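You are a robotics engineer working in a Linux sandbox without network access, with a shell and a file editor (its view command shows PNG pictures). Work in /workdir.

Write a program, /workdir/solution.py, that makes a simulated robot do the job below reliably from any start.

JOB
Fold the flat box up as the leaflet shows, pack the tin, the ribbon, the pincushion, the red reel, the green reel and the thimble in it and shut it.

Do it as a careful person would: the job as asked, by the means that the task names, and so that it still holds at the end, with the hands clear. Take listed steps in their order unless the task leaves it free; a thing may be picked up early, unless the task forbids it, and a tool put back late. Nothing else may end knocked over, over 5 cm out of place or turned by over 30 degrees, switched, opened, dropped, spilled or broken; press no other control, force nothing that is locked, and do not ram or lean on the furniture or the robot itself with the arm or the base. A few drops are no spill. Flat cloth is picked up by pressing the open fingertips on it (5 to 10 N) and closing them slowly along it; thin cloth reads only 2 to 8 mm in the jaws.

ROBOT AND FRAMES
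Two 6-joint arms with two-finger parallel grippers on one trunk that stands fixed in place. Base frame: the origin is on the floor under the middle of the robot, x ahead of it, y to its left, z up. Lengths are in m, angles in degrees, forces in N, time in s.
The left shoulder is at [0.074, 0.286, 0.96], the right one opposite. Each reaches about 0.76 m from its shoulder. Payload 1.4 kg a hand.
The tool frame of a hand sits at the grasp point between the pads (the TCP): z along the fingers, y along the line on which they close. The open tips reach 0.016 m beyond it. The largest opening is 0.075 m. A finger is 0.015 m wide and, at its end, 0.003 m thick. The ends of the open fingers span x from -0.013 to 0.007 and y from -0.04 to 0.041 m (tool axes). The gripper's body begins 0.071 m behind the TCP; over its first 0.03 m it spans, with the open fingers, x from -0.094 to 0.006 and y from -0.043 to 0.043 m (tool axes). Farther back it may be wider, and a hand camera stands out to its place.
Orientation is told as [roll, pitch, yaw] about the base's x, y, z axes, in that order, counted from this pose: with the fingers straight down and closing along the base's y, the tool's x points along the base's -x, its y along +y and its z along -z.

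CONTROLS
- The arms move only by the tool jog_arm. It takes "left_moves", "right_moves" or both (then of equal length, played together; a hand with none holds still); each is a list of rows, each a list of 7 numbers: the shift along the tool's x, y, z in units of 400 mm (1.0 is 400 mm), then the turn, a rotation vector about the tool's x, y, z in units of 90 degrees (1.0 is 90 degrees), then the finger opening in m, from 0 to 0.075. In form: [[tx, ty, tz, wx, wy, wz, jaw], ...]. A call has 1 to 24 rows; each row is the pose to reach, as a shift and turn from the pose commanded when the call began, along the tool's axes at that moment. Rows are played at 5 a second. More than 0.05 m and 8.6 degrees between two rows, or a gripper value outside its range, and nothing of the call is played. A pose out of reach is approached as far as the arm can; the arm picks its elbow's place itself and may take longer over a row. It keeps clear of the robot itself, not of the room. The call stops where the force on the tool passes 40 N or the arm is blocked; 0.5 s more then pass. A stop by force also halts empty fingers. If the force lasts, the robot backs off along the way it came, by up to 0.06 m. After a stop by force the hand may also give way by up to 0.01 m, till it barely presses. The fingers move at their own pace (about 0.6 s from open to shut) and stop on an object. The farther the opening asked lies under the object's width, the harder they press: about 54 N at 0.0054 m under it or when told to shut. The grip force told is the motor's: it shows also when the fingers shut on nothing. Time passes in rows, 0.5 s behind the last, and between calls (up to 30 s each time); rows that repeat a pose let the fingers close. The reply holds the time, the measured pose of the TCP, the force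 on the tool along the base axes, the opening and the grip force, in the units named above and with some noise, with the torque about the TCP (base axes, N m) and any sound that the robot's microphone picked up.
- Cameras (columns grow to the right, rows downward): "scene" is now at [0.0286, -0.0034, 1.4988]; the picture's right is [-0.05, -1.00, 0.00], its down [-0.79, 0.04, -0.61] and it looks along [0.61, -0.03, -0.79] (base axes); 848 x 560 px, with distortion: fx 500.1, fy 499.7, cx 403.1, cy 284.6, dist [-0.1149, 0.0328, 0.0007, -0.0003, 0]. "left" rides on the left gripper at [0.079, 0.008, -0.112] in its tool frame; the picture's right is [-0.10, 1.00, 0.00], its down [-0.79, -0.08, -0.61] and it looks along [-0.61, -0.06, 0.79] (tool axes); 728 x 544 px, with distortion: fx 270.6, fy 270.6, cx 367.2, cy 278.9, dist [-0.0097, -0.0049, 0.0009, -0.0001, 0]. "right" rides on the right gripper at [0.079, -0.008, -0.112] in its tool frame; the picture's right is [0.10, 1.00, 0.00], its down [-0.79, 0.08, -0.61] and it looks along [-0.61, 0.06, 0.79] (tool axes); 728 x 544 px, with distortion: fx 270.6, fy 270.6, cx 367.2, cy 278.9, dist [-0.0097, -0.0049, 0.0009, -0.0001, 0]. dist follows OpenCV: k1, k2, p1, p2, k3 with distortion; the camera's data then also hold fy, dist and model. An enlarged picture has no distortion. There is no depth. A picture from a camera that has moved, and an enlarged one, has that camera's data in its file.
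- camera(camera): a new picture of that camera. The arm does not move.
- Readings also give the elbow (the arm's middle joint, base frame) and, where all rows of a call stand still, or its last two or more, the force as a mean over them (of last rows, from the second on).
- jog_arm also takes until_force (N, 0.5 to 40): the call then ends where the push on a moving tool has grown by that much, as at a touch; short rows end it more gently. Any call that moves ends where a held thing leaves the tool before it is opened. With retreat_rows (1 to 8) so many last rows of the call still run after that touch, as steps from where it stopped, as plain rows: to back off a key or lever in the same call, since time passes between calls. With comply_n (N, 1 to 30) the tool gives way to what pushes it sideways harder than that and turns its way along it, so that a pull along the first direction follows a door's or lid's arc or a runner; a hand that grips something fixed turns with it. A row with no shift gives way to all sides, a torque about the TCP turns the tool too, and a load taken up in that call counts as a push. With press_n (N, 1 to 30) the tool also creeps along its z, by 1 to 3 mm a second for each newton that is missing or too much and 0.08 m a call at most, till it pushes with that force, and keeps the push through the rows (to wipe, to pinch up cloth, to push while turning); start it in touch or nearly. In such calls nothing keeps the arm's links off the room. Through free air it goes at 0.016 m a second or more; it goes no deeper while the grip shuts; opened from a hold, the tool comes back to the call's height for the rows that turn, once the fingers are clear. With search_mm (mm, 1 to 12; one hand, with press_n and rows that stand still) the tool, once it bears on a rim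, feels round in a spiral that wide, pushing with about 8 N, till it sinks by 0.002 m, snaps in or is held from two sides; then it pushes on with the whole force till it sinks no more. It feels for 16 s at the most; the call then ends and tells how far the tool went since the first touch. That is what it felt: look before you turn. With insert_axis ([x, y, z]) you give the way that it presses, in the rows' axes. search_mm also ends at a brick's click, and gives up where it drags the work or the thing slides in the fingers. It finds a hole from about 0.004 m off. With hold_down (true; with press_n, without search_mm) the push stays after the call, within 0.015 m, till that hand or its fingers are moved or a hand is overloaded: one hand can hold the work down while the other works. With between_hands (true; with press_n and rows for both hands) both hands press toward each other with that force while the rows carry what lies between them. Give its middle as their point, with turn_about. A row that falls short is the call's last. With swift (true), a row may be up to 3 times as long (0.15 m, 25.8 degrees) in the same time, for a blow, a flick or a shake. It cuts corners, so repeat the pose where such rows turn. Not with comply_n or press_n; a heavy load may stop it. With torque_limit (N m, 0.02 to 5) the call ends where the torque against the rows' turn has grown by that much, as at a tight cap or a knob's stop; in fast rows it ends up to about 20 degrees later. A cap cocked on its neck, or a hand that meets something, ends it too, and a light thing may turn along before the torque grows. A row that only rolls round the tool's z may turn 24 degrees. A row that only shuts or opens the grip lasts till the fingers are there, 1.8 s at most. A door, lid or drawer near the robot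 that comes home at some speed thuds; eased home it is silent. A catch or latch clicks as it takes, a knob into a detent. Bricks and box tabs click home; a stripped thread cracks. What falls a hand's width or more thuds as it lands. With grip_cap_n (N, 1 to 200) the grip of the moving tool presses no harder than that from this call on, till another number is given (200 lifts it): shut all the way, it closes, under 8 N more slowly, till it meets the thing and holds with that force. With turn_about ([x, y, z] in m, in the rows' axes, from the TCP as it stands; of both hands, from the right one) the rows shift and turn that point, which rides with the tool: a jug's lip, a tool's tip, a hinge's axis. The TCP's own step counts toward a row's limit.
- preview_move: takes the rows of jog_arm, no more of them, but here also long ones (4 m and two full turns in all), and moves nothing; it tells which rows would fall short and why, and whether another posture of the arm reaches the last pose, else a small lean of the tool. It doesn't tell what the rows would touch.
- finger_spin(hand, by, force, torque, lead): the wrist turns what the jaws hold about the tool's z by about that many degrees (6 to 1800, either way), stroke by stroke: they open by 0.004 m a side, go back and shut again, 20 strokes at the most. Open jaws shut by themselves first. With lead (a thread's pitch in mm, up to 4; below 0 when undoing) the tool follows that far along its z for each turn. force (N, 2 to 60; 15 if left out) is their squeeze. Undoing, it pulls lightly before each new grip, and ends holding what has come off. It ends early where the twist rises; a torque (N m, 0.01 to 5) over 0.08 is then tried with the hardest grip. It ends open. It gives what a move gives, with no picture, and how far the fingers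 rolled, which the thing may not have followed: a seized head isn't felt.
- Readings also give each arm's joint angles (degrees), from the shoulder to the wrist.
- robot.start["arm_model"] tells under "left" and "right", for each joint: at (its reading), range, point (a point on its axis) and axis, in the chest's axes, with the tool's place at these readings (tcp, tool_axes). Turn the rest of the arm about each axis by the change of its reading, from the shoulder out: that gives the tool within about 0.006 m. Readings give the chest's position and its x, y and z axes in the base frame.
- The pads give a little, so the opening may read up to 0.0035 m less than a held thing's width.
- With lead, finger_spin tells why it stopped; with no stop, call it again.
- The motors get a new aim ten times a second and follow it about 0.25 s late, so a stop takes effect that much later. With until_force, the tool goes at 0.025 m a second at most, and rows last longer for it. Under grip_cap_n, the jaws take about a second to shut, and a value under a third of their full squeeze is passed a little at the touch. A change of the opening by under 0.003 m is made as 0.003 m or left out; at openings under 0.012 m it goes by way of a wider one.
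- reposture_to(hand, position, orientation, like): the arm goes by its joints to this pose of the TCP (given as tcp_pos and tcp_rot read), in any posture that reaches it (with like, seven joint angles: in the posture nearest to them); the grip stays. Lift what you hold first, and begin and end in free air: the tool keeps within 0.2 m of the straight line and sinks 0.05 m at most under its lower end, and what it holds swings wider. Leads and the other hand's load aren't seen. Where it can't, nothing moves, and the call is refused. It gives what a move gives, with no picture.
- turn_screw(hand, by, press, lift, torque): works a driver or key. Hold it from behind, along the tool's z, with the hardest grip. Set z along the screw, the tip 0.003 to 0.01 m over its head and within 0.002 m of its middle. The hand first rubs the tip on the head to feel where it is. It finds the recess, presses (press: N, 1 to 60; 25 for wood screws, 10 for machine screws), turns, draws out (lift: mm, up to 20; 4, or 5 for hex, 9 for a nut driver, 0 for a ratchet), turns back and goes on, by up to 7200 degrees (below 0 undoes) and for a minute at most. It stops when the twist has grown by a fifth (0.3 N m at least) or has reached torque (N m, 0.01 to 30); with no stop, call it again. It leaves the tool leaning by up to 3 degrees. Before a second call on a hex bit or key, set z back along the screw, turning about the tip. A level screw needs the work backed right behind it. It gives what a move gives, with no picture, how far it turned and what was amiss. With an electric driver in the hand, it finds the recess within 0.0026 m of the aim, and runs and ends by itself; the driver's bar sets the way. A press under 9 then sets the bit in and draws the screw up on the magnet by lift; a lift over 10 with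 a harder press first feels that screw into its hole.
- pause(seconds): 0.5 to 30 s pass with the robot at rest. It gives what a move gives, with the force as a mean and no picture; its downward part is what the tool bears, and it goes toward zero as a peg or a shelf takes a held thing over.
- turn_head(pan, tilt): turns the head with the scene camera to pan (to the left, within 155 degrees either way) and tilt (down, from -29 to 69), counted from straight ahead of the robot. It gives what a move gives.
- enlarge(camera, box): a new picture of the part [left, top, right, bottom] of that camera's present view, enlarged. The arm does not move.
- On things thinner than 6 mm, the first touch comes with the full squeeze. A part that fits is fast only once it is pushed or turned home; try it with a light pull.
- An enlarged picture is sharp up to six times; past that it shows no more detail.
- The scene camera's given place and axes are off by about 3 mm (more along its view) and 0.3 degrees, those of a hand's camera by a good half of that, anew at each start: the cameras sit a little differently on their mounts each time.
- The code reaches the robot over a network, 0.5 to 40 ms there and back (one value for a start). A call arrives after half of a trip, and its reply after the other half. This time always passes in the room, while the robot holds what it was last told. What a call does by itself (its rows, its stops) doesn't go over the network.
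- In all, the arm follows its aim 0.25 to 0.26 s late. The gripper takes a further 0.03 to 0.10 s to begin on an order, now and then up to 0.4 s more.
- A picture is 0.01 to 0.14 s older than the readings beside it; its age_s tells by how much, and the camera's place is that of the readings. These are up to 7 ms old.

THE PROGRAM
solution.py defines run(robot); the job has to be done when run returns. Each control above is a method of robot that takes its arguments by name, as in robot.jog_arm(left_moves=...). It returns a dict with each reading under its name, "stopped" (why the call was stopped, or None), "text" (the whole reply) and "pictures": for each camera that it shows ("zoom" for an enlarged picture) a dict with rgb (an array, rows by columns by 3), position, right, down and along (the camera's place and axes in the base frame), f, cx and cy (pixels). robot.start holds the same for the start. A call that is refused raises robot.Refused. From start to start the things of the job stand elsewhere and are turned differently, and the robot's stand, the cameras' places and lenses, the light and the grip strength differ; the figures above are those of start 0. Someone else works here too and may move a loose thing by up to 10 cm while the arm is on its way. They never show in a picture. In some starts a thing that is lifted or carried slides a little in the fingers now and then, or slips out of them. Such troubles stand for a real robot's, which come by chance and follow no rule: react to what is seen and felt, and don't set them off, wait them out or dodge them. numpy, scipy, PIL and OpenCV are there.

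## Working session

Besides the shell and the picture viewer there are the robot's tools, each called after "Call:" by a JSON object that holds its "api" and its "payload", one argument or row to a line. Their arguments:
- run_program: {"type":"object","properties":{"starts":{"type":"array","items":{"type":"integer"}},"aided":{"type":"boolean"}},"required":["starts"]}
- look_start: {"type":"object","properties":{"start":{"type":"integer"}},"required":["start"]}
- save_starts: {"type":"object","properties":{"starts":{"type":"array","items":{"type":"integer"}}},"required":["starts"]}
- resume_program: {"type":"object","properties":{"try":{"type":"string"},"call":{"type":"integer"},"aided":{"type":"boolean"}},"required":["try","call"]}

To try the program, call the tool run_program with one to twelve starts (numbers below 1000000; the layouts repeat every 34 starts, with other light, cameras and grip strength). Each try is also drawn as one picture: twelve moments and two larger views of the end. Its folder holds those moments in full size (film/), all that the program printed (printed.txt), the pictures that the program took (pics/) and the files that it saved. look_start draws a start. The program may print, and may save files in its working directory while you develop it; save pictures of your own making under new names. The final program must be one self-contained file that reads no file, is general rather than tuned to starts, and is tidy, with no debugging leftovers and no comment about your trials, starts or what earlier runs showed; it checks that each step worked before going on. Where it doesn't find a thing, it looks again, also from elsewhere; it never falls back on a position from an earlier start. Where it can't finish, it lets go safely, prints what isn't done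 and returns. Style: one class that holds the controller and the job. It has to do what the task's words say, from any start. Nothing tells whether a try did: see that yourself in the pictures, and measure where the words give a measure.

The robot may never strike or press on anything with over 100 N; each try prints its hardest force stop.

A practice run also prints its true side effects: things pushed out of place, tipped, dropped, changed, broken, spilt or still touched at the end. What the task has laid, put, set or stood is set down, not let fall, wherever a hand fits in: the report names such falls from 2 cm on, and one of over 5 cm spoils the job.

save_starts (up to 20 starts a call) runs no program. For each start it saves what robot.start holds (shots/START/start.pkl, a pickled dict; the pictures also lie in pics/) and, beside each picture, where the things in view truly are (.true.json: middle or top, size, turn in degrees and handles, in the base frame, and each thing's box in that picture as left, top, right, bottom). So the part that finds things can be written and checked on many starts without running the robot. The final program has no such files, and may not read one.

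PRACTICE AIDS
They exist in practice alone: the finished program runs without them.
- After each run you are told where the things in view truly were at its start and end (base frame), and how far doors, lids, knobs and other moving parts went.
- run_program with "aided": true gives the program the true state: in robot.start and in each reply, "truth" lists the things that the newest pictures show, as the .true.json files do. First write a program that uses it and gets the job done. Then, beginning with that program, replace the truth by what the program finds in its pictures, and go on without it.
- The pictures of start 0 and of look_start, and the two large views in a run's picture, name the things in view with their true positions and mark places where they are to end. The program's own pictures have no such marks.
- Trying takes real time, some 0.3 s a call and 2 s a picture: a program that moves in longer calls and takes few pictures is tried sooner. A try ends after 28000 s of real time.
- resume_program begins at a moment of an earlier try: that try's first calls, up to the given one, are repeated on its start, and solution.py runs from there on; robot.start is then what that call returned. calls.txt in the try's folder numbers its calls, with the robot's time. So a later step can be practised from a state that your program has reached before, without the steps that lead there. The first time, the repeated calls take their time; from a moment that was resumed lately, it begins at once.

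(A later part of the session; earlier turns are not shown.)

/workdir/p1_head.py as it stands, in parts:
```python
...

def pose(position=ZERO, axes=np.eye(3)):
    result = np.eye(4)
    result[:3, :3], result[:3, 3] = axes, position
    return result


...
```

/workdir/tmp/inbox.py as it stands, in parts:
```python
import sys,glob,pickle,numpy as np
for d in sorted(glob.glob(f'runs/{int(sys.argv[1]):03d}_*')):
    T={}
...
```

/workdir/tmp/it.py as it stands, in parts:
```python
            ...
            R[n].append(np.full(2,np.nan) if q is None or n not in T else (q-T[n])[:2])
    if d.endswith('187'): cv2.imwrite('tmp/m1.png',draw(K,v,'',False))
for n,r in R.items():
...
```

Call:
{"api": "run_program", "payload": {
  "starts": [20,21,22,23,24,25,26,27,28,29]
}}

```text
start 20: the program ran to its end; ended at 1540 s after 1487 calls; force stops 0; side effects: none; picture: runs/078_start20/film.png
truly, at the start (base frame, m): flat box middle [0.473, 0.163, 0.741], turned -15.0 degrees; tin middle [0.65, -0.071, 0.75], turned 44.0 degrees; flat box inside top [0.474, 0.165, 0.743], turned -15.0 degrees; ribbon middle [0.472, -0.183, 0.75], turned 167.0 degrees; pincushion middle [0.529, -0.071, 0.754], turned -89.0 degrees; red reel middle [0.399, -0.045, 0.755], turned 118.0 degrees; green reel middle [0.35, -0.148, 0.755], turned -77.0 degrees; thimble middle [0.625, -0.204, 0.751], turned 120.0 degrees; flat box left front ear middle [0.34, 0.103, 0.741], turned to -0.0 degrees (shut 90.0, open 0.0); flat box left side middle [0.364, 0.192, 0.741], turned to -0.0 degrees (shut 90.0, open 0.0); flat box front wall middle [0.449, 0.073, 0.741], turned to -0.0 degrees (shut 90.0, open 0.0); flat box wall top middle [0.442, 0.044, 0.741], turned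 to -0.0 degrees (shut 90.0, open 0.0); flat box inner wall middle [0.434, 0.015, 0.741], turned to -0.0 degrees (shut 90.0, open 0.0); flat box left back ear middle [0.388, 0.281, 0.741], turned to 0.0 degrees (shut 90.0, open 0.0); flat box back wall middle [0.497, 0.253, 0.741], turned to -0.0 degrees (shut 90.0, open 0.0); flat box right front ear middle [0.559, 0.044, 0.741], turned to -0.0 degrees (shut 90.0, open 0.0)
truly, at the end (base frame, m): flat box middle [0.385, 0.094, 0.741], turned -2.0 degrees; flat box inside top [0.385, 0.095, 0.743], turned -2.0 degrees; taped thread box middle [0.11, 0.846, 0.917], turned 0.0 degrees; flat box back wall middle [0.388, 0.161, 0.768], turned to 87.8 degrees (shut 90.0, open 0.0); flat box left lid wing middle [0.306, 0.102, 0.771], turned to 96.1 degrees (shut 90.0, open 0.0); flat box lid middle [0.386, 0.101, 0.791], turned to 95.2 degrees (shut 90.0, open 0.0); flat box left side middle [0.299, 0.097, 0.768], turned to 89.8 degrees (shut 90.0, open 0.0)
truly, parts that move: flat box left front ear turns from 90 (shut) to 0 (open) degrees: -0 at the start, -31.4 to 155.3 on the way, 89.6 at the end; flat box left side turns from 90 (shut) to 0 (open) degrees: -0 at the start, -0 to 147.6 on the way, 89.8 at the end; flat box front wall turns from 90 (shut) to 0 (open) degrees: -0 at the start, -2.7 to 90.5 on the way, 89.5 at the end; flat box wall top turns from 90 (shut) to 0 (open) degrees: -0 at the start, -0.1 to 97.2 on the way, 85 at the end; flat box inner wall turns from 90 (shut) to 0 (open) degrees: -0 at the start, -0 to 109.8 on the way, 94.2 at the end; flat box left back ear turns from 90 (shut) to 0 (open) degrees: 0 at the start, -31.3 to 158.2 on the way, 89.7 at the end; flat box back wall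 turns from 90 (shut) to 0 (open) degrees: -0 at the start, -0.7 to 90.5 on the way, 87.8 at the end; flat box right front ear turns from 90 (shut) to 0 (open) degrees: -0 at the start, -11.1 to 156.1 on the way, 89.6 at the end
packing the tin: the fingers hold 0 mm instead of the tin
packing the ribbon: the ribbon has been moved
The box is folded, packed and shut.

start 21: the program ran to its end; ended at 1329 s after 1375 calls; force stops 0; side effects: none; picture: runs/078_start21/film.png
truly, at the start (base frame, m): flat box middle [0.437, 0.275, 0.741], turned 4.0 degrees; tin middle [0.414, -0.013, 0.75], turned 137.0 degrees; flat box inside top [0.437, 0.277, 0.743], turned 4.0 degrees; ribbon middle [0.614, -0.056, 0.75], turned -146.0 degrees; pincushion middle [0.479, -0.098, 0.754], turned 18.0 degrees; red reel middle [0.511, 0.022, 0.755], turned -118.0 degrees; green reel middle [0.663, 0.162, 0.755], turned 76.0 degrees; thimble middle [0.576, -0.143, 0.751], turned -99.0 degrees; flat box left side middle [0.324, 0.268, 0.741], turned to -0.0 degrees (shut 90.0, open 0.0); flat box left front ear middle [0.33, 0.176, 0.741], turned to -0.0 degrees (shut 90.0, open 0.0); flat box left back ear middle [0.318, 0.36, 0.741], turned to 0.0 degrees (shut 90.0, open 0.0); flat box front wall middle [0.443, 0.182, 0.741], turned to -0.0 degrees (shut 90.0, open 0.0); flat box wall top middle [0.445, 0.152, 0.741], turned to -0.0 degrees (shut 90.0, open 0.0); flat box inner wall middle [0.447, 0.123, 0.741], turned to -0.0 degrees (shut 90.0, open 0.0); flat box back wall middle [0.431, 0.368, 0.741], turned to -0.0 degrees (shut 90.0, open 0.0); flat box left lid wing middle [0.324, 0.453, 0.741], turned to 0.0 degrees (shut 90.0, open 0.0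)
truly, at the end (base frame, m): flat box middle [0.393, 0.097, 0.741], turned 0.0 degrees; tin middle [0.354, 0.124, 0.753], turned -172.0 degrees; flat box inside top [0.393, 0.098, 0.743], turned 0.0 degrees; ribbon middle [0.392, 0.071, 0.753], turned -78.0 degrees; pincushion middle [0.432, 0.12, 0.757], turned 82.0 degrees; red reel middle [0.344, 0.074, 0.758], turned -65.0 degrees; green reel middle [0.663, 0.162, 0.755], turned 76.0 degrees; thimble middle [0.576, -0.143, 0.751], turned -99.0 degrees; flat box lid flap middle [0.394, 0.278, 0.886], turned to 69.4 degrees (shut 90.0, open 0.0); flat box left lid wing middle [0.313, 0.233, 0.839], turned to 94.7 degrees (shut 90.0, open 0.0); flat box lid middle [0.394, 0.244, 0.823], turned to 0.5 degrees (shut 90.0, open 0.0); flat box right lid wing middle [0.473, 0.232, 0.839], turned to 98.0 degrees (shut 90.0, open 0.0); flat box back wall middle [0.393, 0.182, 0.76], turned to 44.8 degrees (shut 90.0, open 0.0); flat box left back ear middle [0.336, 0.16, 0.768], turned to 90.2 degrees (shut 90.0, open 0.0); flat box right back ear middle [0.451, 0.16, 0.768], turned to 90.2 degrees (shut 90.0, open 0.0); flat box left side middle [0.306, 0.097, 0.768], turned to 89.1 degrees (shut 90.0, open 0.0)
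truly, parts that move: flat box left side turns from 90 (shut) to 0 (open) degrees: -0 at the start, -0 to 145.7 on the way, 89.1 at the end; flat box left front ear turns from 90 (shut) to 0 (open) degrees: -0 at the start, -26.2 to 155.6 on the way, 89.6 at the end; flat box left back ear turns from 90 (shut) to 0 (open) degrees: 0 at the start, -26.1 to 158.1 on the way, 90.2 at the end; flat box front wall turns from 90 (shut) to 0 (open) degrees: -0 at the start, -4.3 to 90.5 on the way, 89.5 at the end; flat box wall top turns from 90 (shut) to 0 (open) degrees: -0 at the start, -0.1 to 97.9 on the way, 85.9 at the end; flat box inner wall turns from 90 (shut) to 0 (open) degrees: -0 at the start, -0 to 108 on the way, 93.3 at the end; flat box back wall turns from 90 (shut) to 0 (open) degrees: -0 at the start, -0.7 to 90.5 on the way, 44.8 at the end; flat box left lid wing turns from 90 (shut) to 0 (open) degrees: 0 at the start, 0 to 160.7 on the way, 94.7 at the end
making room: the green reel is out of reach
making room: the green reel is out of reach
making room: the green reel is out of reach
making room: the green reel is out of reach
making room: the green reel is out of reach
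packing the green reel: the green reel is out of reach
packing the green reel: the green reel is out of reach
packing the green reel: the green reel is out of reach
packing the green reel: the green reel is out of reach
packing the green reel: the green reel is out of reach
packing the green reel: the green reel is out of reach
packing the green reel: the green reel is out of reach
packing the green reel: the green reel is out of reach
packing the green reel did not work. Not done: packing, shutting.

start 22: the program ran to its end; ended at 1540 s after 1556 calls; force stops 0; side effects: none; picture: runs/078_start22/film.png
truly, at the start (base frame, m): flat box middle [0.425, 0.263, 0.741], turned -138.0 degrees; tin middle [0.357, -0.126, 0.75], turned -91.0 degrees; flat box inside top [0.426, 0.262, 0.743], turned -138.0 degrees; ribbon middle [0.525, -0.098, 0.75], turned -90.0 degrees; pincushion middle [0.685, -0.03, 0.754], turned -147.0 degrees; red reel middle [0.556, -0.167, 0.755], turned -163.0 degrees; green reel middle [0.457, -0.133, 0.755], turned -94.0 degrees; thimble middle [0.48, -0.178, 0.751], turned -78.0 degrees; flat box right side middle [0.341, 0.187, 0.741], turned to -0.0 degrees (shut 90.0, open 0.0); flat box right back ear middle [0.404, 0.118, 0.741], turned to 0.0 degrees (shut 90.0, open 0.0); flat box right front ear middle [0.279, 0.255, 0.741], turned to -0.0 degrees (shut 90.0, open 0.0); flat box back wall middle [0.488, 0.194, 0.741], turned to -0.0 degrees (shut 90.0, open 0.0); flat box right lid wing middle [0.474, 0.058, 0.741], turned to 0.0 degrees (shut 90.0, open 0.0); flat box front wall middle [0.362, 0.332, 0.741], turned to -0.0 degrees (shut 90.0, open 0.0); flat box lid middle [0.547, 0.129,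 0.741], turned to -0.0 degrees (shut 90.0, open 0.0); flat box wall top middle [0.342, 0.354, 0.741], turned to -0.0 degrees (shut 90.0, open 0.0)
truly, at the end (base frame, m): flat box middle [0.389, 0.094, 0.741], turned -1.0 degrees; flat box inside top [0.389, 0.095, 0.743], turned -1.0 degrees; flat box back wall middle [0.39, 0.161, 0.768], turned to 87.8 degrees (shut 90.0, open 0.0); flat box left lid wing middle [0.309, 0.1, 0.771], turned to 95.4 degrees (shut 90.0, open 0.0); flat box lid middle [0.389, 0.101, 0.791], turned to 95.2 degrees (shut 90.0, open 0.0); flat box left side middle [0.302, 0.095, 0.768], turned to 89.8 degrees (shut 90.0, open 0.0)
truly, parts that move: flat box right side turns from 90 (shut) to 0 (open) degrees: -0 at the start, -0 to 143.5 on the way, 89.1 at the end; flat box right back ear turns from 90 (shut) to 0 (open) degrees: 0 at the start, -19.9 to 158.5 on the way, 89.6 at the end; flat box right front ear turns from 90 (shut) to 0 (open) degrees: -0 at the start, -20 to 157.2 on the way, 89.6 at the end; flat box back wall turns from 90 (shut) to 0 (open) degrees: -0 at the start, -0.8 to 90.5 on the way, 87.8 at the end; flat box right lid wing turns from 90 (shut) to 0 (open) degrees: 0 at the start, 0 to 168.5 on the way, 98.8 at the end; flat box front wall turns from 90 (shut) to 0 (open) degrees: -0 at the start, -6.1 to 90.5 on the way, 89.5 at the end; flat box lid turns from 90 (shut) to 0 (open) degrees: -0 at the start, -0 to 95.2 on the way, 95.2 at the end; flat box wall top turns from 90 (shut) to 0 (open) degrees: -0 at the start, -0.1 to 98.4 on the way, 87.3 at the end
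The box is folded, packed and shut.

start 23: the program ran to its end; ended at 1384 s after 1367 calls; force stops 0; side effects: none; picture: runs/078_start23/film.png
truly, at the start (base frame, m): flat box middle [0.327, 0.009, 0.741], turned 0.0 degrees; tin middle [0.502, -0.138, 0.75], turned -140.0 degrees; flat box inside top [0.327, 0.011, 0.743], turned 0.0 degrees; ribbon middle [0.55, -0.039, 0.75], turned 22.0 degrees; pincushion middle [0.372, -0.242, 0.754], turned 131.0 degrees; red reel middle [0.628, -0.206, 0.755], turned -160.0 degrees; green reel middle [0.591, -0.139, 0.755], turned 74.0 degrees; thimble middle [0.438, -0.13, 0.751], turned -73.0 degrees; flat box left side middle [0.214, 0.009, 0.741], turned to -0.0 degrees (shut 90.0, open 0.0); flat box left back ear middle [0.213, 0.101, 0.741], turned to 0.0 degrees (shut 90.0, open 0.0); flat box back wall middle [0.326, 0.103, 0.741], turned to -0.0 degrees (shut 90.0, open 0.0); flat box inner wall middle [0.328, -0.143, 0.741], turned to -0.0 degrees (shut 90.0, open 0.0); flat box left front ear middle [0.214, -0.084, 0.741], turned to -0.0 degrees (shut 90.0, open 0.0); flat box front wall middle [0.327, -0.084, 0.741], turned to -0.0 degrees (shut 90.0, open 0.0); flat box wall top middle [0.327, -0.114, 0.741], turned to -0.0 degrees (shut 90.0, open 0.0); flat box left lid wing middle [0.224, 0.193, 0.741], turned to 0.0 degrees (shut 90.0, open 0.0)
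truly, at the end (base frame, m): flat box middle [0.396, 0.101, 0.741], turned 0.0 degrees; flat box inside top [0.396, 0.103, 0.743], turned 0.0 degrees; flat box back wall middle [0.395, 0.169, 0.768], turned to 87.8 degrees (shut 90.0, open 0.0); flat box left lid wing middle [0.315, 0.106, 0.771], turned to 94.1 degrees (shut 90.0, open 0.0); flat box lid middle [0.396, 0.108, 0.791], turned to 95.2 degrees (shut 90.0, open 0.0); flat box left side middle [0.309, 0.101, 0.768], turned to 89.8 degrees (shut 90.0, open 0.0)
truly, parts that move: flat box left side turns from 90 (shut) to 0 (open) degrees: -0 at the start, -0 to 147.3 on the way, 89.8 at the end; flat box left back ear turns from 90 (shut) to 0 (open) degrees: 0 at the start, -29.9 to 158.2 on the way, 89.6 at the end; flat box back wall turns from 90 (shut) to 0 (open) degrees: -0 at the start, -0.7 to 90.5 on the way, 87.8 at the end; flat box inner wall turns from 90 (shut) to 0 (open) degrees: -0 at the start, -0 to 107.3 on the way, 91.4 at the end; flat box left front ear turns from 90 (shut) to 0 (open) degrees: -0 at the start, -29.9 to 155.8 on the way, 89.6 at the end; flat box front wall turns from 90 (shut) to 0 (open) degrees: -0 at the start, -3.1 to 90.6 on the way, 89.5 at the end; flat box wall top turns from 90 (shut) to 0 (open) degrees: -0 at the start, -0.1 to 97.8 on the way, 87.8 at the end; flat box left lid wing turns from 90 (shut) to 0 (open) degrees: 0 at the start, 0 to 160.5 on the way, 94.1 at the end
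making room: the thimble has been moved
The box is folded, packed and shut.

start 24: the program ran to its end; ended at 1535 s after 1486 calls; force stops 0; side effects: none; picture: runs/078_start24/film.png
truly, at the start (base frame, m): flat box middle [0.332, 0.194, 0.741], turned -17.0 degrees; tin middle [0.518, 0.054, 0.75], turned 157.0 degrees; flat box inside top [0.332, 0.196, 0.743], turned -17.0 degrees; ribbon middle [0.289, -0.038, 0.75], turned 177.0 degrees; pincushion middle [0.391, -0.162, 0.754], turned 172.0 degrees; red reel middle [0.499, -0.133, 0.755], turned 166.0 degrees; green reel middle [0.372, -0.039, 0.755], turned -81.0 degrees; thimble middle [0.233, -0.104, 0.751], turned 57.0 degrees; flat box wall top middle [0.295, 0.077, 0.741], turned to -0.0 degrees (shut 90.0, open 0.0); flat box front wall middle [0.304, 0.105, 0.741], turned to -0.0 degrees (shut 90.0, open 0.0); flat box inner wall middle [0.286, 0.048, 0.741], turned to -0.0 degrees (shut 90.0, open 0.0); flat box left front ear middle [0.196, 0.139, 0.741], turned to -0.0 degrees (shut 90.0, open 0.0); flat box left side middle [0.224, 0.228, 0.741], turned to -0.0 degrees (shut 90.0, open 0.0); flat box right front ear middle [0.412, 0.072, 0.741], turned to -0.0 degrees (shut 90.0, open 0.0); flat box right side middle [0.44, 0.16, 0.741], turned to -0.0 degrees (shut 90.0, open 0.0); flat box back wall middle [0.359, 0.283, 0.741], turned to -0.0 degrees (shut 90.0, open 0.0)
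truly, at the end (base frame, m): flat box middle [0.395, 0.095, 0.741], turned -2.0 degrees; flat box inside top [0.395, 0.097, 0.743], turned -2.0 degrees; flat box back wall middle [0.397, 0.163, 0.768], turned to 87.8 degrees (shut 90.0, open 0.0); flat box left lid wing middle [0.315, 0.102, 0.772], turned to 96.1 degrees (shut 90.0, open 0.0); flat box left side middle [0.308, 0.098, 0.768], turned to 89.8 degrees (shut 90.0, open 0.0); flat box lid middle [0.395, 0.102, 0.791], turned to 95.2 degrees (shut 90.0, open 0.0)
truly, parts that move: flat box wall top turns from 90 (shut) to 0 (open) degrees: -0 at the start, -0.1 to 96.9 on the way, 87.2 at the end; flat box front wall turns from 90 (shut) to 0 (open) degrees: -0 at the start, -3.4 to 90.5 on the way, 89.5 at the end; flat box inner wall turns from 90 (shut) to 0 (open) degrees: -0 at the start, -0 to 107.5 on the way, 92.1 at the end; flat box left front ear turns from 90 (shut) to 0 (open) degrees: -0 at the start, -29.4 to 155.7 on the way, 89.6 at the end; flat box left side turns from 90 (shut) to 0 (open) degrees: -0 at the start, -0 to 147.2 on the way, 89.8 at the end; flat box right front ear turns from 90 (shut) to 0 (open) degrees: -0 at the start, -7.4 to 156.6 on the way, 89.6 at the end; flat box right side turns from 90 (shut) to 0 (open) degrees: -0 at the start, -0 to 144 on the way, 89.8 at the end; flat box back wall turns from 90 (shut) to 0 (open) degrees: -0 at the start, -0.7 to 90.5 on the way, 87.8 at the end
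The box is folded, packed and shut.

start 25: the program ran to its end; ended at 1395 s after 1387 calls; force stops 0; side effects: none; picture: runs/078_start25/film.png
truly, at the start (base frame, m): flat box middle [0.48, 0.193, 0.741], turned 21.0 degrees; tin middle [0.698, -0.14, 0.75], turned 137.0 degrees; flat box inside top [0.48, 0.194, 0.743], turned 21.0 degrees; ribbon middle [0.515, -0.143, 0.75], turned 99.0 degrees; pincushion middle [0.334, -0.14, 0.754], turned 70.0 degrees; red reel middle [0.456, -0.069, 0.755], turned -169.0 degrees; green reel middle [0.428, -0.014, 0.755], turned -73.0 degrees; thimble middle [0.592, -0.044, 0.751], turned -58.0 degrees; flat box left side middle [0.374, 0.153, 0.741], turned to -0.0 degrees (shut 90.0, open 0.0); flat box left front ear middle [0.407, 0.066, 0.741], turned to -0.0 degrees (shut 90.0, open 0.0); flat box left back ear middle [0.342, 0.24, 0.741], turned to 0.0 degrees (shut 90.0, open 0.0); flat box front wall middle [0.513, 0.105, 0.741], turned to -0.0 degrees (shut 90.0, open 0.0); flat box wall top middle [0.524, 0.077, 0.741], turned to -0.0 degrees (shut 90.0, open 0.0); flat box inner wall middle [0.534, 0.05, 0.741], turned to -0.0 degrees (shut 90.0, open 0.0); flat box back wall middle [0.448, 0.28, 0.741], turned to -0.0 degrees (shut 90.0, open 0.0); flat box left lid wing middle [0.32, 0.329, 0.741], turned to 0.0 degrees (shut 90.0, open 0.0)
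truly, at the end (base frame, m): flat box middle [0.394, 0.097, 0.741], turned -2.0 degrees; flat box inside top [0.394, 0.099, 0.743], turned -2.0 degrees; flat box back wall middle [0.395, 0.164, 0.768], turned to 87.8 degrees (shut 90.0, open 0.0); flat box left lid wing middle [0.314, 0.104, 0.772], turned to 96.8 degrees (shut 90.0, open 0.0); flat box left side middle [0.307, 0.099, 0.768], turned to 89.8 degrees (shut 90.0, open 0.0); flat box lid middle [0.394, 0.104, 0.791], turned to 95.2 degrees (shut 90.0, open 0.0)
truly, parts that move: flat box left side turns from 90 (shut) to 0 (open) degrees: -0 at the start, -0 to 149.6 on the way, 89.8 at the end; flat box left front ear turns from 90 (shut) to 0 (open) degrees: -0 at the start, -39.5 to 155.4 on the way, 89.6 at the end; flat box left back ear turns from 90 (shut) to 0 (open) degrees: 0 at the start, -39.4 to 158 on the way, 89.6 at the end; flat box front wall turns from 90 (shut) to 0 (open) degrees: -0 at the start, -3.9 to 90.5 on the way, 89.5 at the end; flat box wall top turns from 90 (shut) to 0 (open) degrees: -0 at the start, -0.1 to 97.1 on the way, 87.7 at the end; flat box inner wall turns from 90 (shut) to 0 (open) degrees: -0 at the start, -0 to 108.3 on the way, 91.5 at the end; flat box back wall turns from 90 (shut) to 0 (open) degrees: -0 at the start, -0.7 to 90.5 on the way, 87.8 at the end; flat box left lid wing turns from 90 (shut) to 0 (open) degrees: 0 at the start, 0 to 165.3 on the way, 96.8 at the end
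The box is folded, packed and shut.

start 26: the program ran to its end; ended at 1533 s after 1495 calls; force stops 0; side effects: none; picture: runs/078_start26/film.png
truly, at the start (base frame, m): flat box middle [0.432, 0.299, 0.741], turned 3.0 degrees; tin middle [0.551, 0.088, 0.75], turned 104.0 degrees; flat box inside top [0.432, 0.3, 0.743], turned 3.0 degrees; ribbon middle [0.574, 0.013, 0.75], turned -93.0 degrees; pincushion middle [0.659, 0.046, 0.754], turned 24.0 degrees; red reel middle [0.393, -0.024, 0.755], turned 176.0 degrees; green reel middle [0.327, 0.022, 0.755], turned 163.0 degrees; thimble middle [0.462, -0.021, 0.751], turned -126.0 degrees; flat box left front ear middle [0.324, 0.2, 0.741], turned to -0.0 degrees (shut 90.0, open 0.0); flat box left side middle [0.319, 0.292, 0.741], turned to -0.0 degrees (shut 90.0, open 0.0); flat box wall top middle [0.439, 0.176, 0.741], turned to -0.0 degrees (shut 90.0, open 0.0); flat box front wall middle [0.437, 0.205, 0.741], turned to -0.0 degrees (shut 90.0, open 0.0); flat box inner wall middle [0.441, 0.146, 0.741], turned to -0.0 degrees (shut 90.0, open 0.0); flat box left back ear middle [0.314, 0.385, 0.741], turned to 0.0 degrees (shut 90.0, open 0.0); flat box back wall middle [0.427, 0.392, 0.741], turned to -0.0 degrees (shut 90.0, open 0.0); flat box right front ear middle [0.55, 0.212, 0.741], turned to -0.0 degrees (shut 90.0, open 0.0)
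truly, at the end (base frame, m): flat box middle [0.402, 0.102, 0.741], turned -1.0 degrees; flat box inside top [0.402, 0.103, 0.743], turned -1.0 degrees; flat box back wall middle [0.403, 0.169, 0.768], turned to 87.8 degrees (shut 90.0, open 0.0); flat box left lid wing middle [0.322, 0.108, 0.771], turned to 94.9 degrees (shut 90.0, open 0.0); flat box left side middle [0.316, 0.103, 0.768], turned to 89.8 degrees (shut 90.0, open 0.0); flat box lid middle [0.402, 0.109, 0.791], turned to 95.2 degrees (shut 90.0, open 0.0)
truly, parts that move: flat box left front ear turns from 90 (shut) to 0 (open) degrees: -0 at the start, -30.9 to 156 on the way, 89.6 at the end; flat box left side turns from 90 (shut) to 0 (open) degrees: -0 at the start, -0 to 147.6 on the way, 89.8 at the end; flat box wall top turns from 90 (shut) to 0 (open) degrees: -0 at the start, -0.1 to 97.9 on the way, 87.1 at the end; flat box front wall turns from 90 (shut) to 0 (open) degrees: -0 at the start, -2.7 to 90.5 on the way, 89.5 at the end; flat box inner wall turns from 90 (shut) to 0 (open) degrees: -0 at the start, -0 to 107.5 on the way, 92.2 at the end; flat box left back ear turns from 90 (shut) to 0 (open) degrees: 0 at the start, -30.8 to 158.1 on the way, 89.6 at the end; flat box back wall turns from 90 (shut) to 0 (open) degrees: -0 at the start, -0.8 to 90.5 on the way, 87.8 at the end; flat box right front ear turns from 90 (shut) to 0 (open) degrees: -0 at the start, -19.3 to 157.2 on the way, 89.6 at the end
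making room: the green reel has been moved
The box is folded, packed and shut.

start 27: the program ran to its end; ended at 1523 s after 1438 calls; force stops 0; side effects: none; picture: runs/078_start27/film.png
truly, at the start (base frame, m): flat box middle [0.455, 0.317, 0.741], turned -7.0 degrees; tin middle [0.475, -0.061, 0.75], turned 164.0 degrees; flat box inside top [0.456, 0.319, 0.743], turned -7.0 degrees; ribbon middle [0.386, 0.057, 0.75], turned -94.0 degrees; pincushion middle [0.585, -0.033, 0.754], turned 169.0 degrees; red reel middle [0.464, 0.044, 0.755], turned 147.0 degrees; green reel middle [0.546, 0.104, 0.755], turned -149.0 degrees; thimble middle [0.307, 0.077, 0.751], turned 34.0 degrees; flat box left front ear middle [0.332, 0.238, 0.741], turned to -0.0 degrees (shut 90.0, open 0.0); flat box left side middle [0.343, 0.33, 0.741], turned to -0.0 degrees (shut 90.0, open 0.0); flat box front wall middle [0.445, 0.224, 0.741], turned to -0.0 degrees (shut 90.0, open 0.0); flat box wall top middle [0.441, 0.195, 0.741], turned to -0.0 degrees (shut 90.0, open 0.0); flat box left back ear middle [0.354, 0.422, 0.741], turned to 0.0 degrees (shut 90.0, open 0.0); flat box inner wall middle [0.438, 0.165, 0.741], turned to -0.0 degrees (shut 90.0, open 0.0); flat box back wall middle [0.466, 0.41, 0.741], turned to -0.0 degrees (shut 90.0, open 0.0); flat box left lid wing middle [0.376, 0.512, 0.741], turned to 0.0 degrees (shut 90.0, open 0.0)
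truly, at the end (base frame, m): flat box middle [0.399, 0.107, 0.741], turned -1.0 degrees; flat box inside top [0.399, 0.109, 0.743], turned -1.0 degrees; flat box back wall middle [0.4, 0.175, 0.768], turned to 87.8 degrees (shut 90.0, open 0.0); flat box left lid wing middle [0.319, 0.113, 0.771], turned to 94.8 degrees (shut 90.0, open 0.0); flat box lid middle [0.399, 0.114, 0.791], turned to 95.2 degrees (shut 90.0, open 0.0); flat box left side middle [0.312, 0.108, 0.768], turned to 89.8 degrees (shut 90.0, open 0.0)
truly, parts that move: flat box left front ear turns from 90 (shut) to 0 (open) degrees: -0 at the start, -27.9 to 155.3 on the way, 89.6 at the end; flat box left side turns from 90 (shut) to 0 (open) degrees: -0 at the start, -0 to 146.9 on the way, 89.8 at the end; flat box front wall turns from 90 (shut) to 0 (open) degrees: -0 at the start, -4.3 to 90.5 on the way, 89.5 at the end; flat box wall top turns from 90 (shut) to 0 (open) degrees: -0 at the start, -0.1 to 97.2 on the way, 86.9 at the end; flat box left back ear turns from 90 (shut) to 0 (open) degrees: 0 at the start, -27.9 to 158.4 on the way, 89.6 at the end; flat box inner wall turns from 90 (shut) to 0 (open) degrees: -0 at the start, -0 to 106.3 on the way, 92.3 at the end; flat box back wall turns from 90 (shut) to 0 (open) degrees: -0 at the start, -0.8 to 90.5 on the way, 87.8 at the end; flat box left lid wing turns from 90 (shut) to 0 (open) degrees: 0 at the start, 0 to 161.1 on the way, 94.8 at the end
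making room: the fingers hold 0 mm instead of the green reel
The box is folded, packed and shut.

start 28: the program ran to its end; ended at 1362 s after 1324 calls; force stops 0; side effects: none; picture: runs/078_start28/film.png
truly, at the start (base frame, m): flat box middle [0.361, 0.082, 0.741], turned -23.0 degrees; tin middle [0.506, -0.077, 0.75], turned 29.0 degrees; flat box inside top [0.362, 0.084, 0.743], turned -23.0 degrees; ribbon middle [0.451, -0.159, 0.75], turned -106.0 degrees; pincushion middle [0.474, -0.238, 0.754], turned 28.0 degrees; red reel middle [0.278, -0.154, 0.755], turned 26.0 degrees; green reel middle [0.608, -0.214, 0.755], turned 54.0 degrees; thimble middle [0.371, -0.155, 0.751], turned 12.0 degrees; flat box left front ear middle [0.221, 0.042, 0.741], turned to -0.0 degrees (shut 90.0, open 0.0); flat box front wall middle [0.324, -0.003, 0.741], turned to -0.0 degrees (shut 90.0, open 0.0); flat box wall top middle [0.312, -0.031, 0.741], turned to -0.0 degrees (shut 90.0, open 0.0); flat box inner wall middle [0.301, -0.058, 0.741], turned to -0.0 degrees (shut 90.0, open 0.0); flat box left side middle [0.257, 0.127, 0.741], turned to -0.0 degrees (shut 90.0, open 0.0); flat box right front ear middle [0.428, -0.047, 0.741], turned to -0.0 degrees (shut 90.0, open 0.0); flat box left back ear middle [0.294, 0.212, 0.741], turned to 0.0 degrees (shut 90.0, open 0.0); flat box back wall middle [0.398, 0.168, 0.741], turned to -0.0 degrees (shut 90.0, open 0.0)
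truly, at the end (base frame, m): flat box middle [0.398, 0.097, 0.741], turned -1.0 degrees; flat box inside top [0.398, 0.099, 0.743], turned -1.0 degrees; flat box back wall middle [0.399, 0.164, 0.768], turned to 87.8 degrees (shut 90.0, open 0.0); flat box left lid wing middle [0.317, 0.104, 0.771], turned to 94.0 degrees (shut 90.0, open 0.0); flat box left side middle [0.311, 0.099, 0.768], turned to 89.8 degrees (shut 90.0, open 0.0); flat box lid middle [0.398, 0.104, 0.791], turned to 95.2 degrees (shut 90.0, open 0.0)
truly, parts that move: flat box left front ear turns from 90 (shut) to 0 (open) degrees: -0 at the start, -36.7 to 155.3 on the way, 89.6 at the end; flat box front wall turns from 90 (shut) to 0 (open) degrees: -0 at the start, -4 to 90.5 on the way, 89.5 at the end; flat box wall top turns from 90 (shut) to 0 (open) degrees: -0 at the start, -0.1 to 97.3 on the way, 87.2 at the end; flat box inner wall turns from 90 (shut) to 0 (open) degrees: -0 at the start, -0 to 107.3 on the way, 92.1 at the end; flat box left side turns from 90 (shut) to 0 (open) degrees: -0 at the start, -0 to 149.1 on the way, 89.8 at the end; flat box right front ear turns from 90 (shut) to 0 (open) degrees: -0 at the start, -7.4 to 156.7 on the way, 89.6 at the end; flat box left back ear turns from 90 (shut) to 0 (open) degrees: 0 at the start, -37.1 to 157.8 on the way, 89.6 at the end; flat box back wall turns from 90 (shut) to 0 (open) degrees: -0 at the start, -0.7 to 90.5 on the way, 87.8 at the end
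packing the ribbon: the ribbon has been moved
The box is folded, packed and shut.

start 29: the program ran to its end; ended at 1443 s after 1413 calls; force stops 0; side effects: none; picture: runs/078_start29/film.png
truly, at the start (base frame, m): flat box middle [0.506, 0.211, 0.741], turned -9.0 degrees; tin middle [0.447, -0.029, 0.75], turned -81.0 degrees; flat box inside top [0.507, 0.213, 0.743], turned -9.0 degrees; ribbon middle [0.737, -0.114, 0.75], turned 134.0 degrees; pincushion middle [0.318, -0.086, 0.754], turned -144.0 degrees; red reel middle [0.365, 0.0, 0.755], turned -125.0 degrees; green reel middle [0.586, -0.046, 0.755], turned -91.0 degrees; thimble middle [0.575, -0.131, 0.751], turned 2.0 degrees; flat box left front ear middle [0.38, 0.138, 0.741], turned to -0.0 degrees (shut 90.0, open 0.0); flat box left side middle [0.395, 0.23, 0.741], turned to -0.0 degrees (shut 90.0, open 0.0); flat box front wall middle [0.491, 0.119, 0.741], turned to -0.0 degrees (shut 90.0, open 0.0); flat box wall top middle [0.486, 0.09, 0.741], turned to -0.0 degrees (shut 90.0, open 0.0); flat box left back ear middle [0.41, 0.321, 0.741], turned to 0.0 degrees (shut 90.0, open 0.0); flat box inner wall middle [0.481, 0.061, 0.741], turned to -0.0 degrees (shut 90.0, open 0.0); flat box back wall middle [0.522, 0.303, 0.741], turned to -0.0 degrees (shut 90.0, open 0.0); flat box left lid wing middle [0.436, 0.41, 0.741], turned to 0.0 degrees (shut 90.0, open 0.0)
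truly, at the end (base frame, m): flat box middle [0.385, 0.105, 0.741], turned -1.0 degrees; flat box inside top [0.385, 0.107, 0.743], turned -1.0 degrees; flat box back wall middle [0.386, 0.173, 0.768], turned to 87.8 degrees (shut 90.0, open 0.0); flat box left lid wing middle [0.305, 0.111, 0.771], turned to 95.5 degrees (shut 90.0, open 0.0); flat box lid middle [0.385, 0.112, 0.791], turned to 95.2 degrees (shut 90.0, open 0.0); flat box left side middle [0.299, 0.106, 0.768], turned to 89.8 degrees (shut 90.0, open 0.0)
truly, parts that move: flat box left front ear turns from 90 (shut) to 0 (open) degrees: -0 at the start, -28.7 to 155.6 on the way, 89.6 at the end; flat box left side turns from 90 (shut) to 0 (open) degrees: -0 at the start, -0 to 147.1 on the way, 89.8 at the end; flat box front wall turns from 90 (shut) to 0 (open) degrees: -0 at the start, -5.1 to 90.6 on the way, 89.5 at the end; flat box wall top turns from 90 (shut) to 0 (open) degrees: -0 at the start, -0.1 to 97.8 on the way, 87.8 at the end; flat box left back ear turns from 90 (shut) to 0 (open) degrees: 0 at the start, -28.6 to 158.2 on the way, 89.6 at the end; flat box inner wall turns from 90 (shut) to 0 (open) degrees: -0 at the start, -0 to 100.7 on the way, 91.4 at the end; flat box back wall turns from 90 (shut) to 0 (open) degrees: -0 at the start, -0.7 to 90.5 on the way, 87.8 at the end; flat box left lid wing turns from 90 (shut) to 0 (open) degrees: 0 at the start, 0 to 162.6 on the way, 95.5 at the end
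The box is folded, packed and shut.
```

```bash
cd /workdir; cat > tmp/ends.py <<'EOF'
# ends.py run: for each try the last close-up of the packed tray and the last close-up of the box
import sys,glob,json,cv2,numpy as np
T=[]
for d in sorted(glob.glob(f'runs/{int(sys.argv[1]):03d}_*')):
    Z=sorted(glob.glob(d+'/pics/*zoom*.png'),key=lambda f:int(f.split('/')[-1].split('_')[0]))
    S=[cv2.imread(f).shape for f in Z[-12:]];J=[json.load(open(f[:-4]+'.json')) for f in Z[-12:]]
    things=[f for f,s in zip(Z[-12:],S) if abs(s[1]/s[0]-S[-1][1]/S[-1][0])>.03][-1:] or Z[-2:-1]
    for f in(things[0],Z[-1]):
        j=json.load(open(f[:-4]+'.json'));im=cv2.imread(f);p=np.array([.395,.115,.77])-j['position'];u=[j['f']*p@j[k]/(p@j['along'])+j[c] for k,c in(('right','cx'),('down','cy'))];r=j['f']*.14/(p@j['along'])
        k=200/(2*r);t=cv2.warpAffine(im,np.array([[k,0,100-k*u[0]],[0,k,100-k*u[1]]]),(200,200),flags=cv2.INTER_AREA)
        t=np.clip(255*(t/255.)**.7*1.1,0,255).astype(np.uint8);cv2.putText(t,d.split('start')[1],(3,18),0,.6,(0,255,255),2);T.append(t)
T+=[0*T[0]]*(-len(T)%6)
cv2.imwrite('tmp/m1.png',np.vstack([np.hstack(T[i:i+6]) for i in range(0,len(T),6)]))
EOF
ls runs/078_start20/pics | tail -4; python3 tmp/ends.py 78
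```

```text
998_zoom.json
998_zoom.png
999_left.json
999_left.png
```

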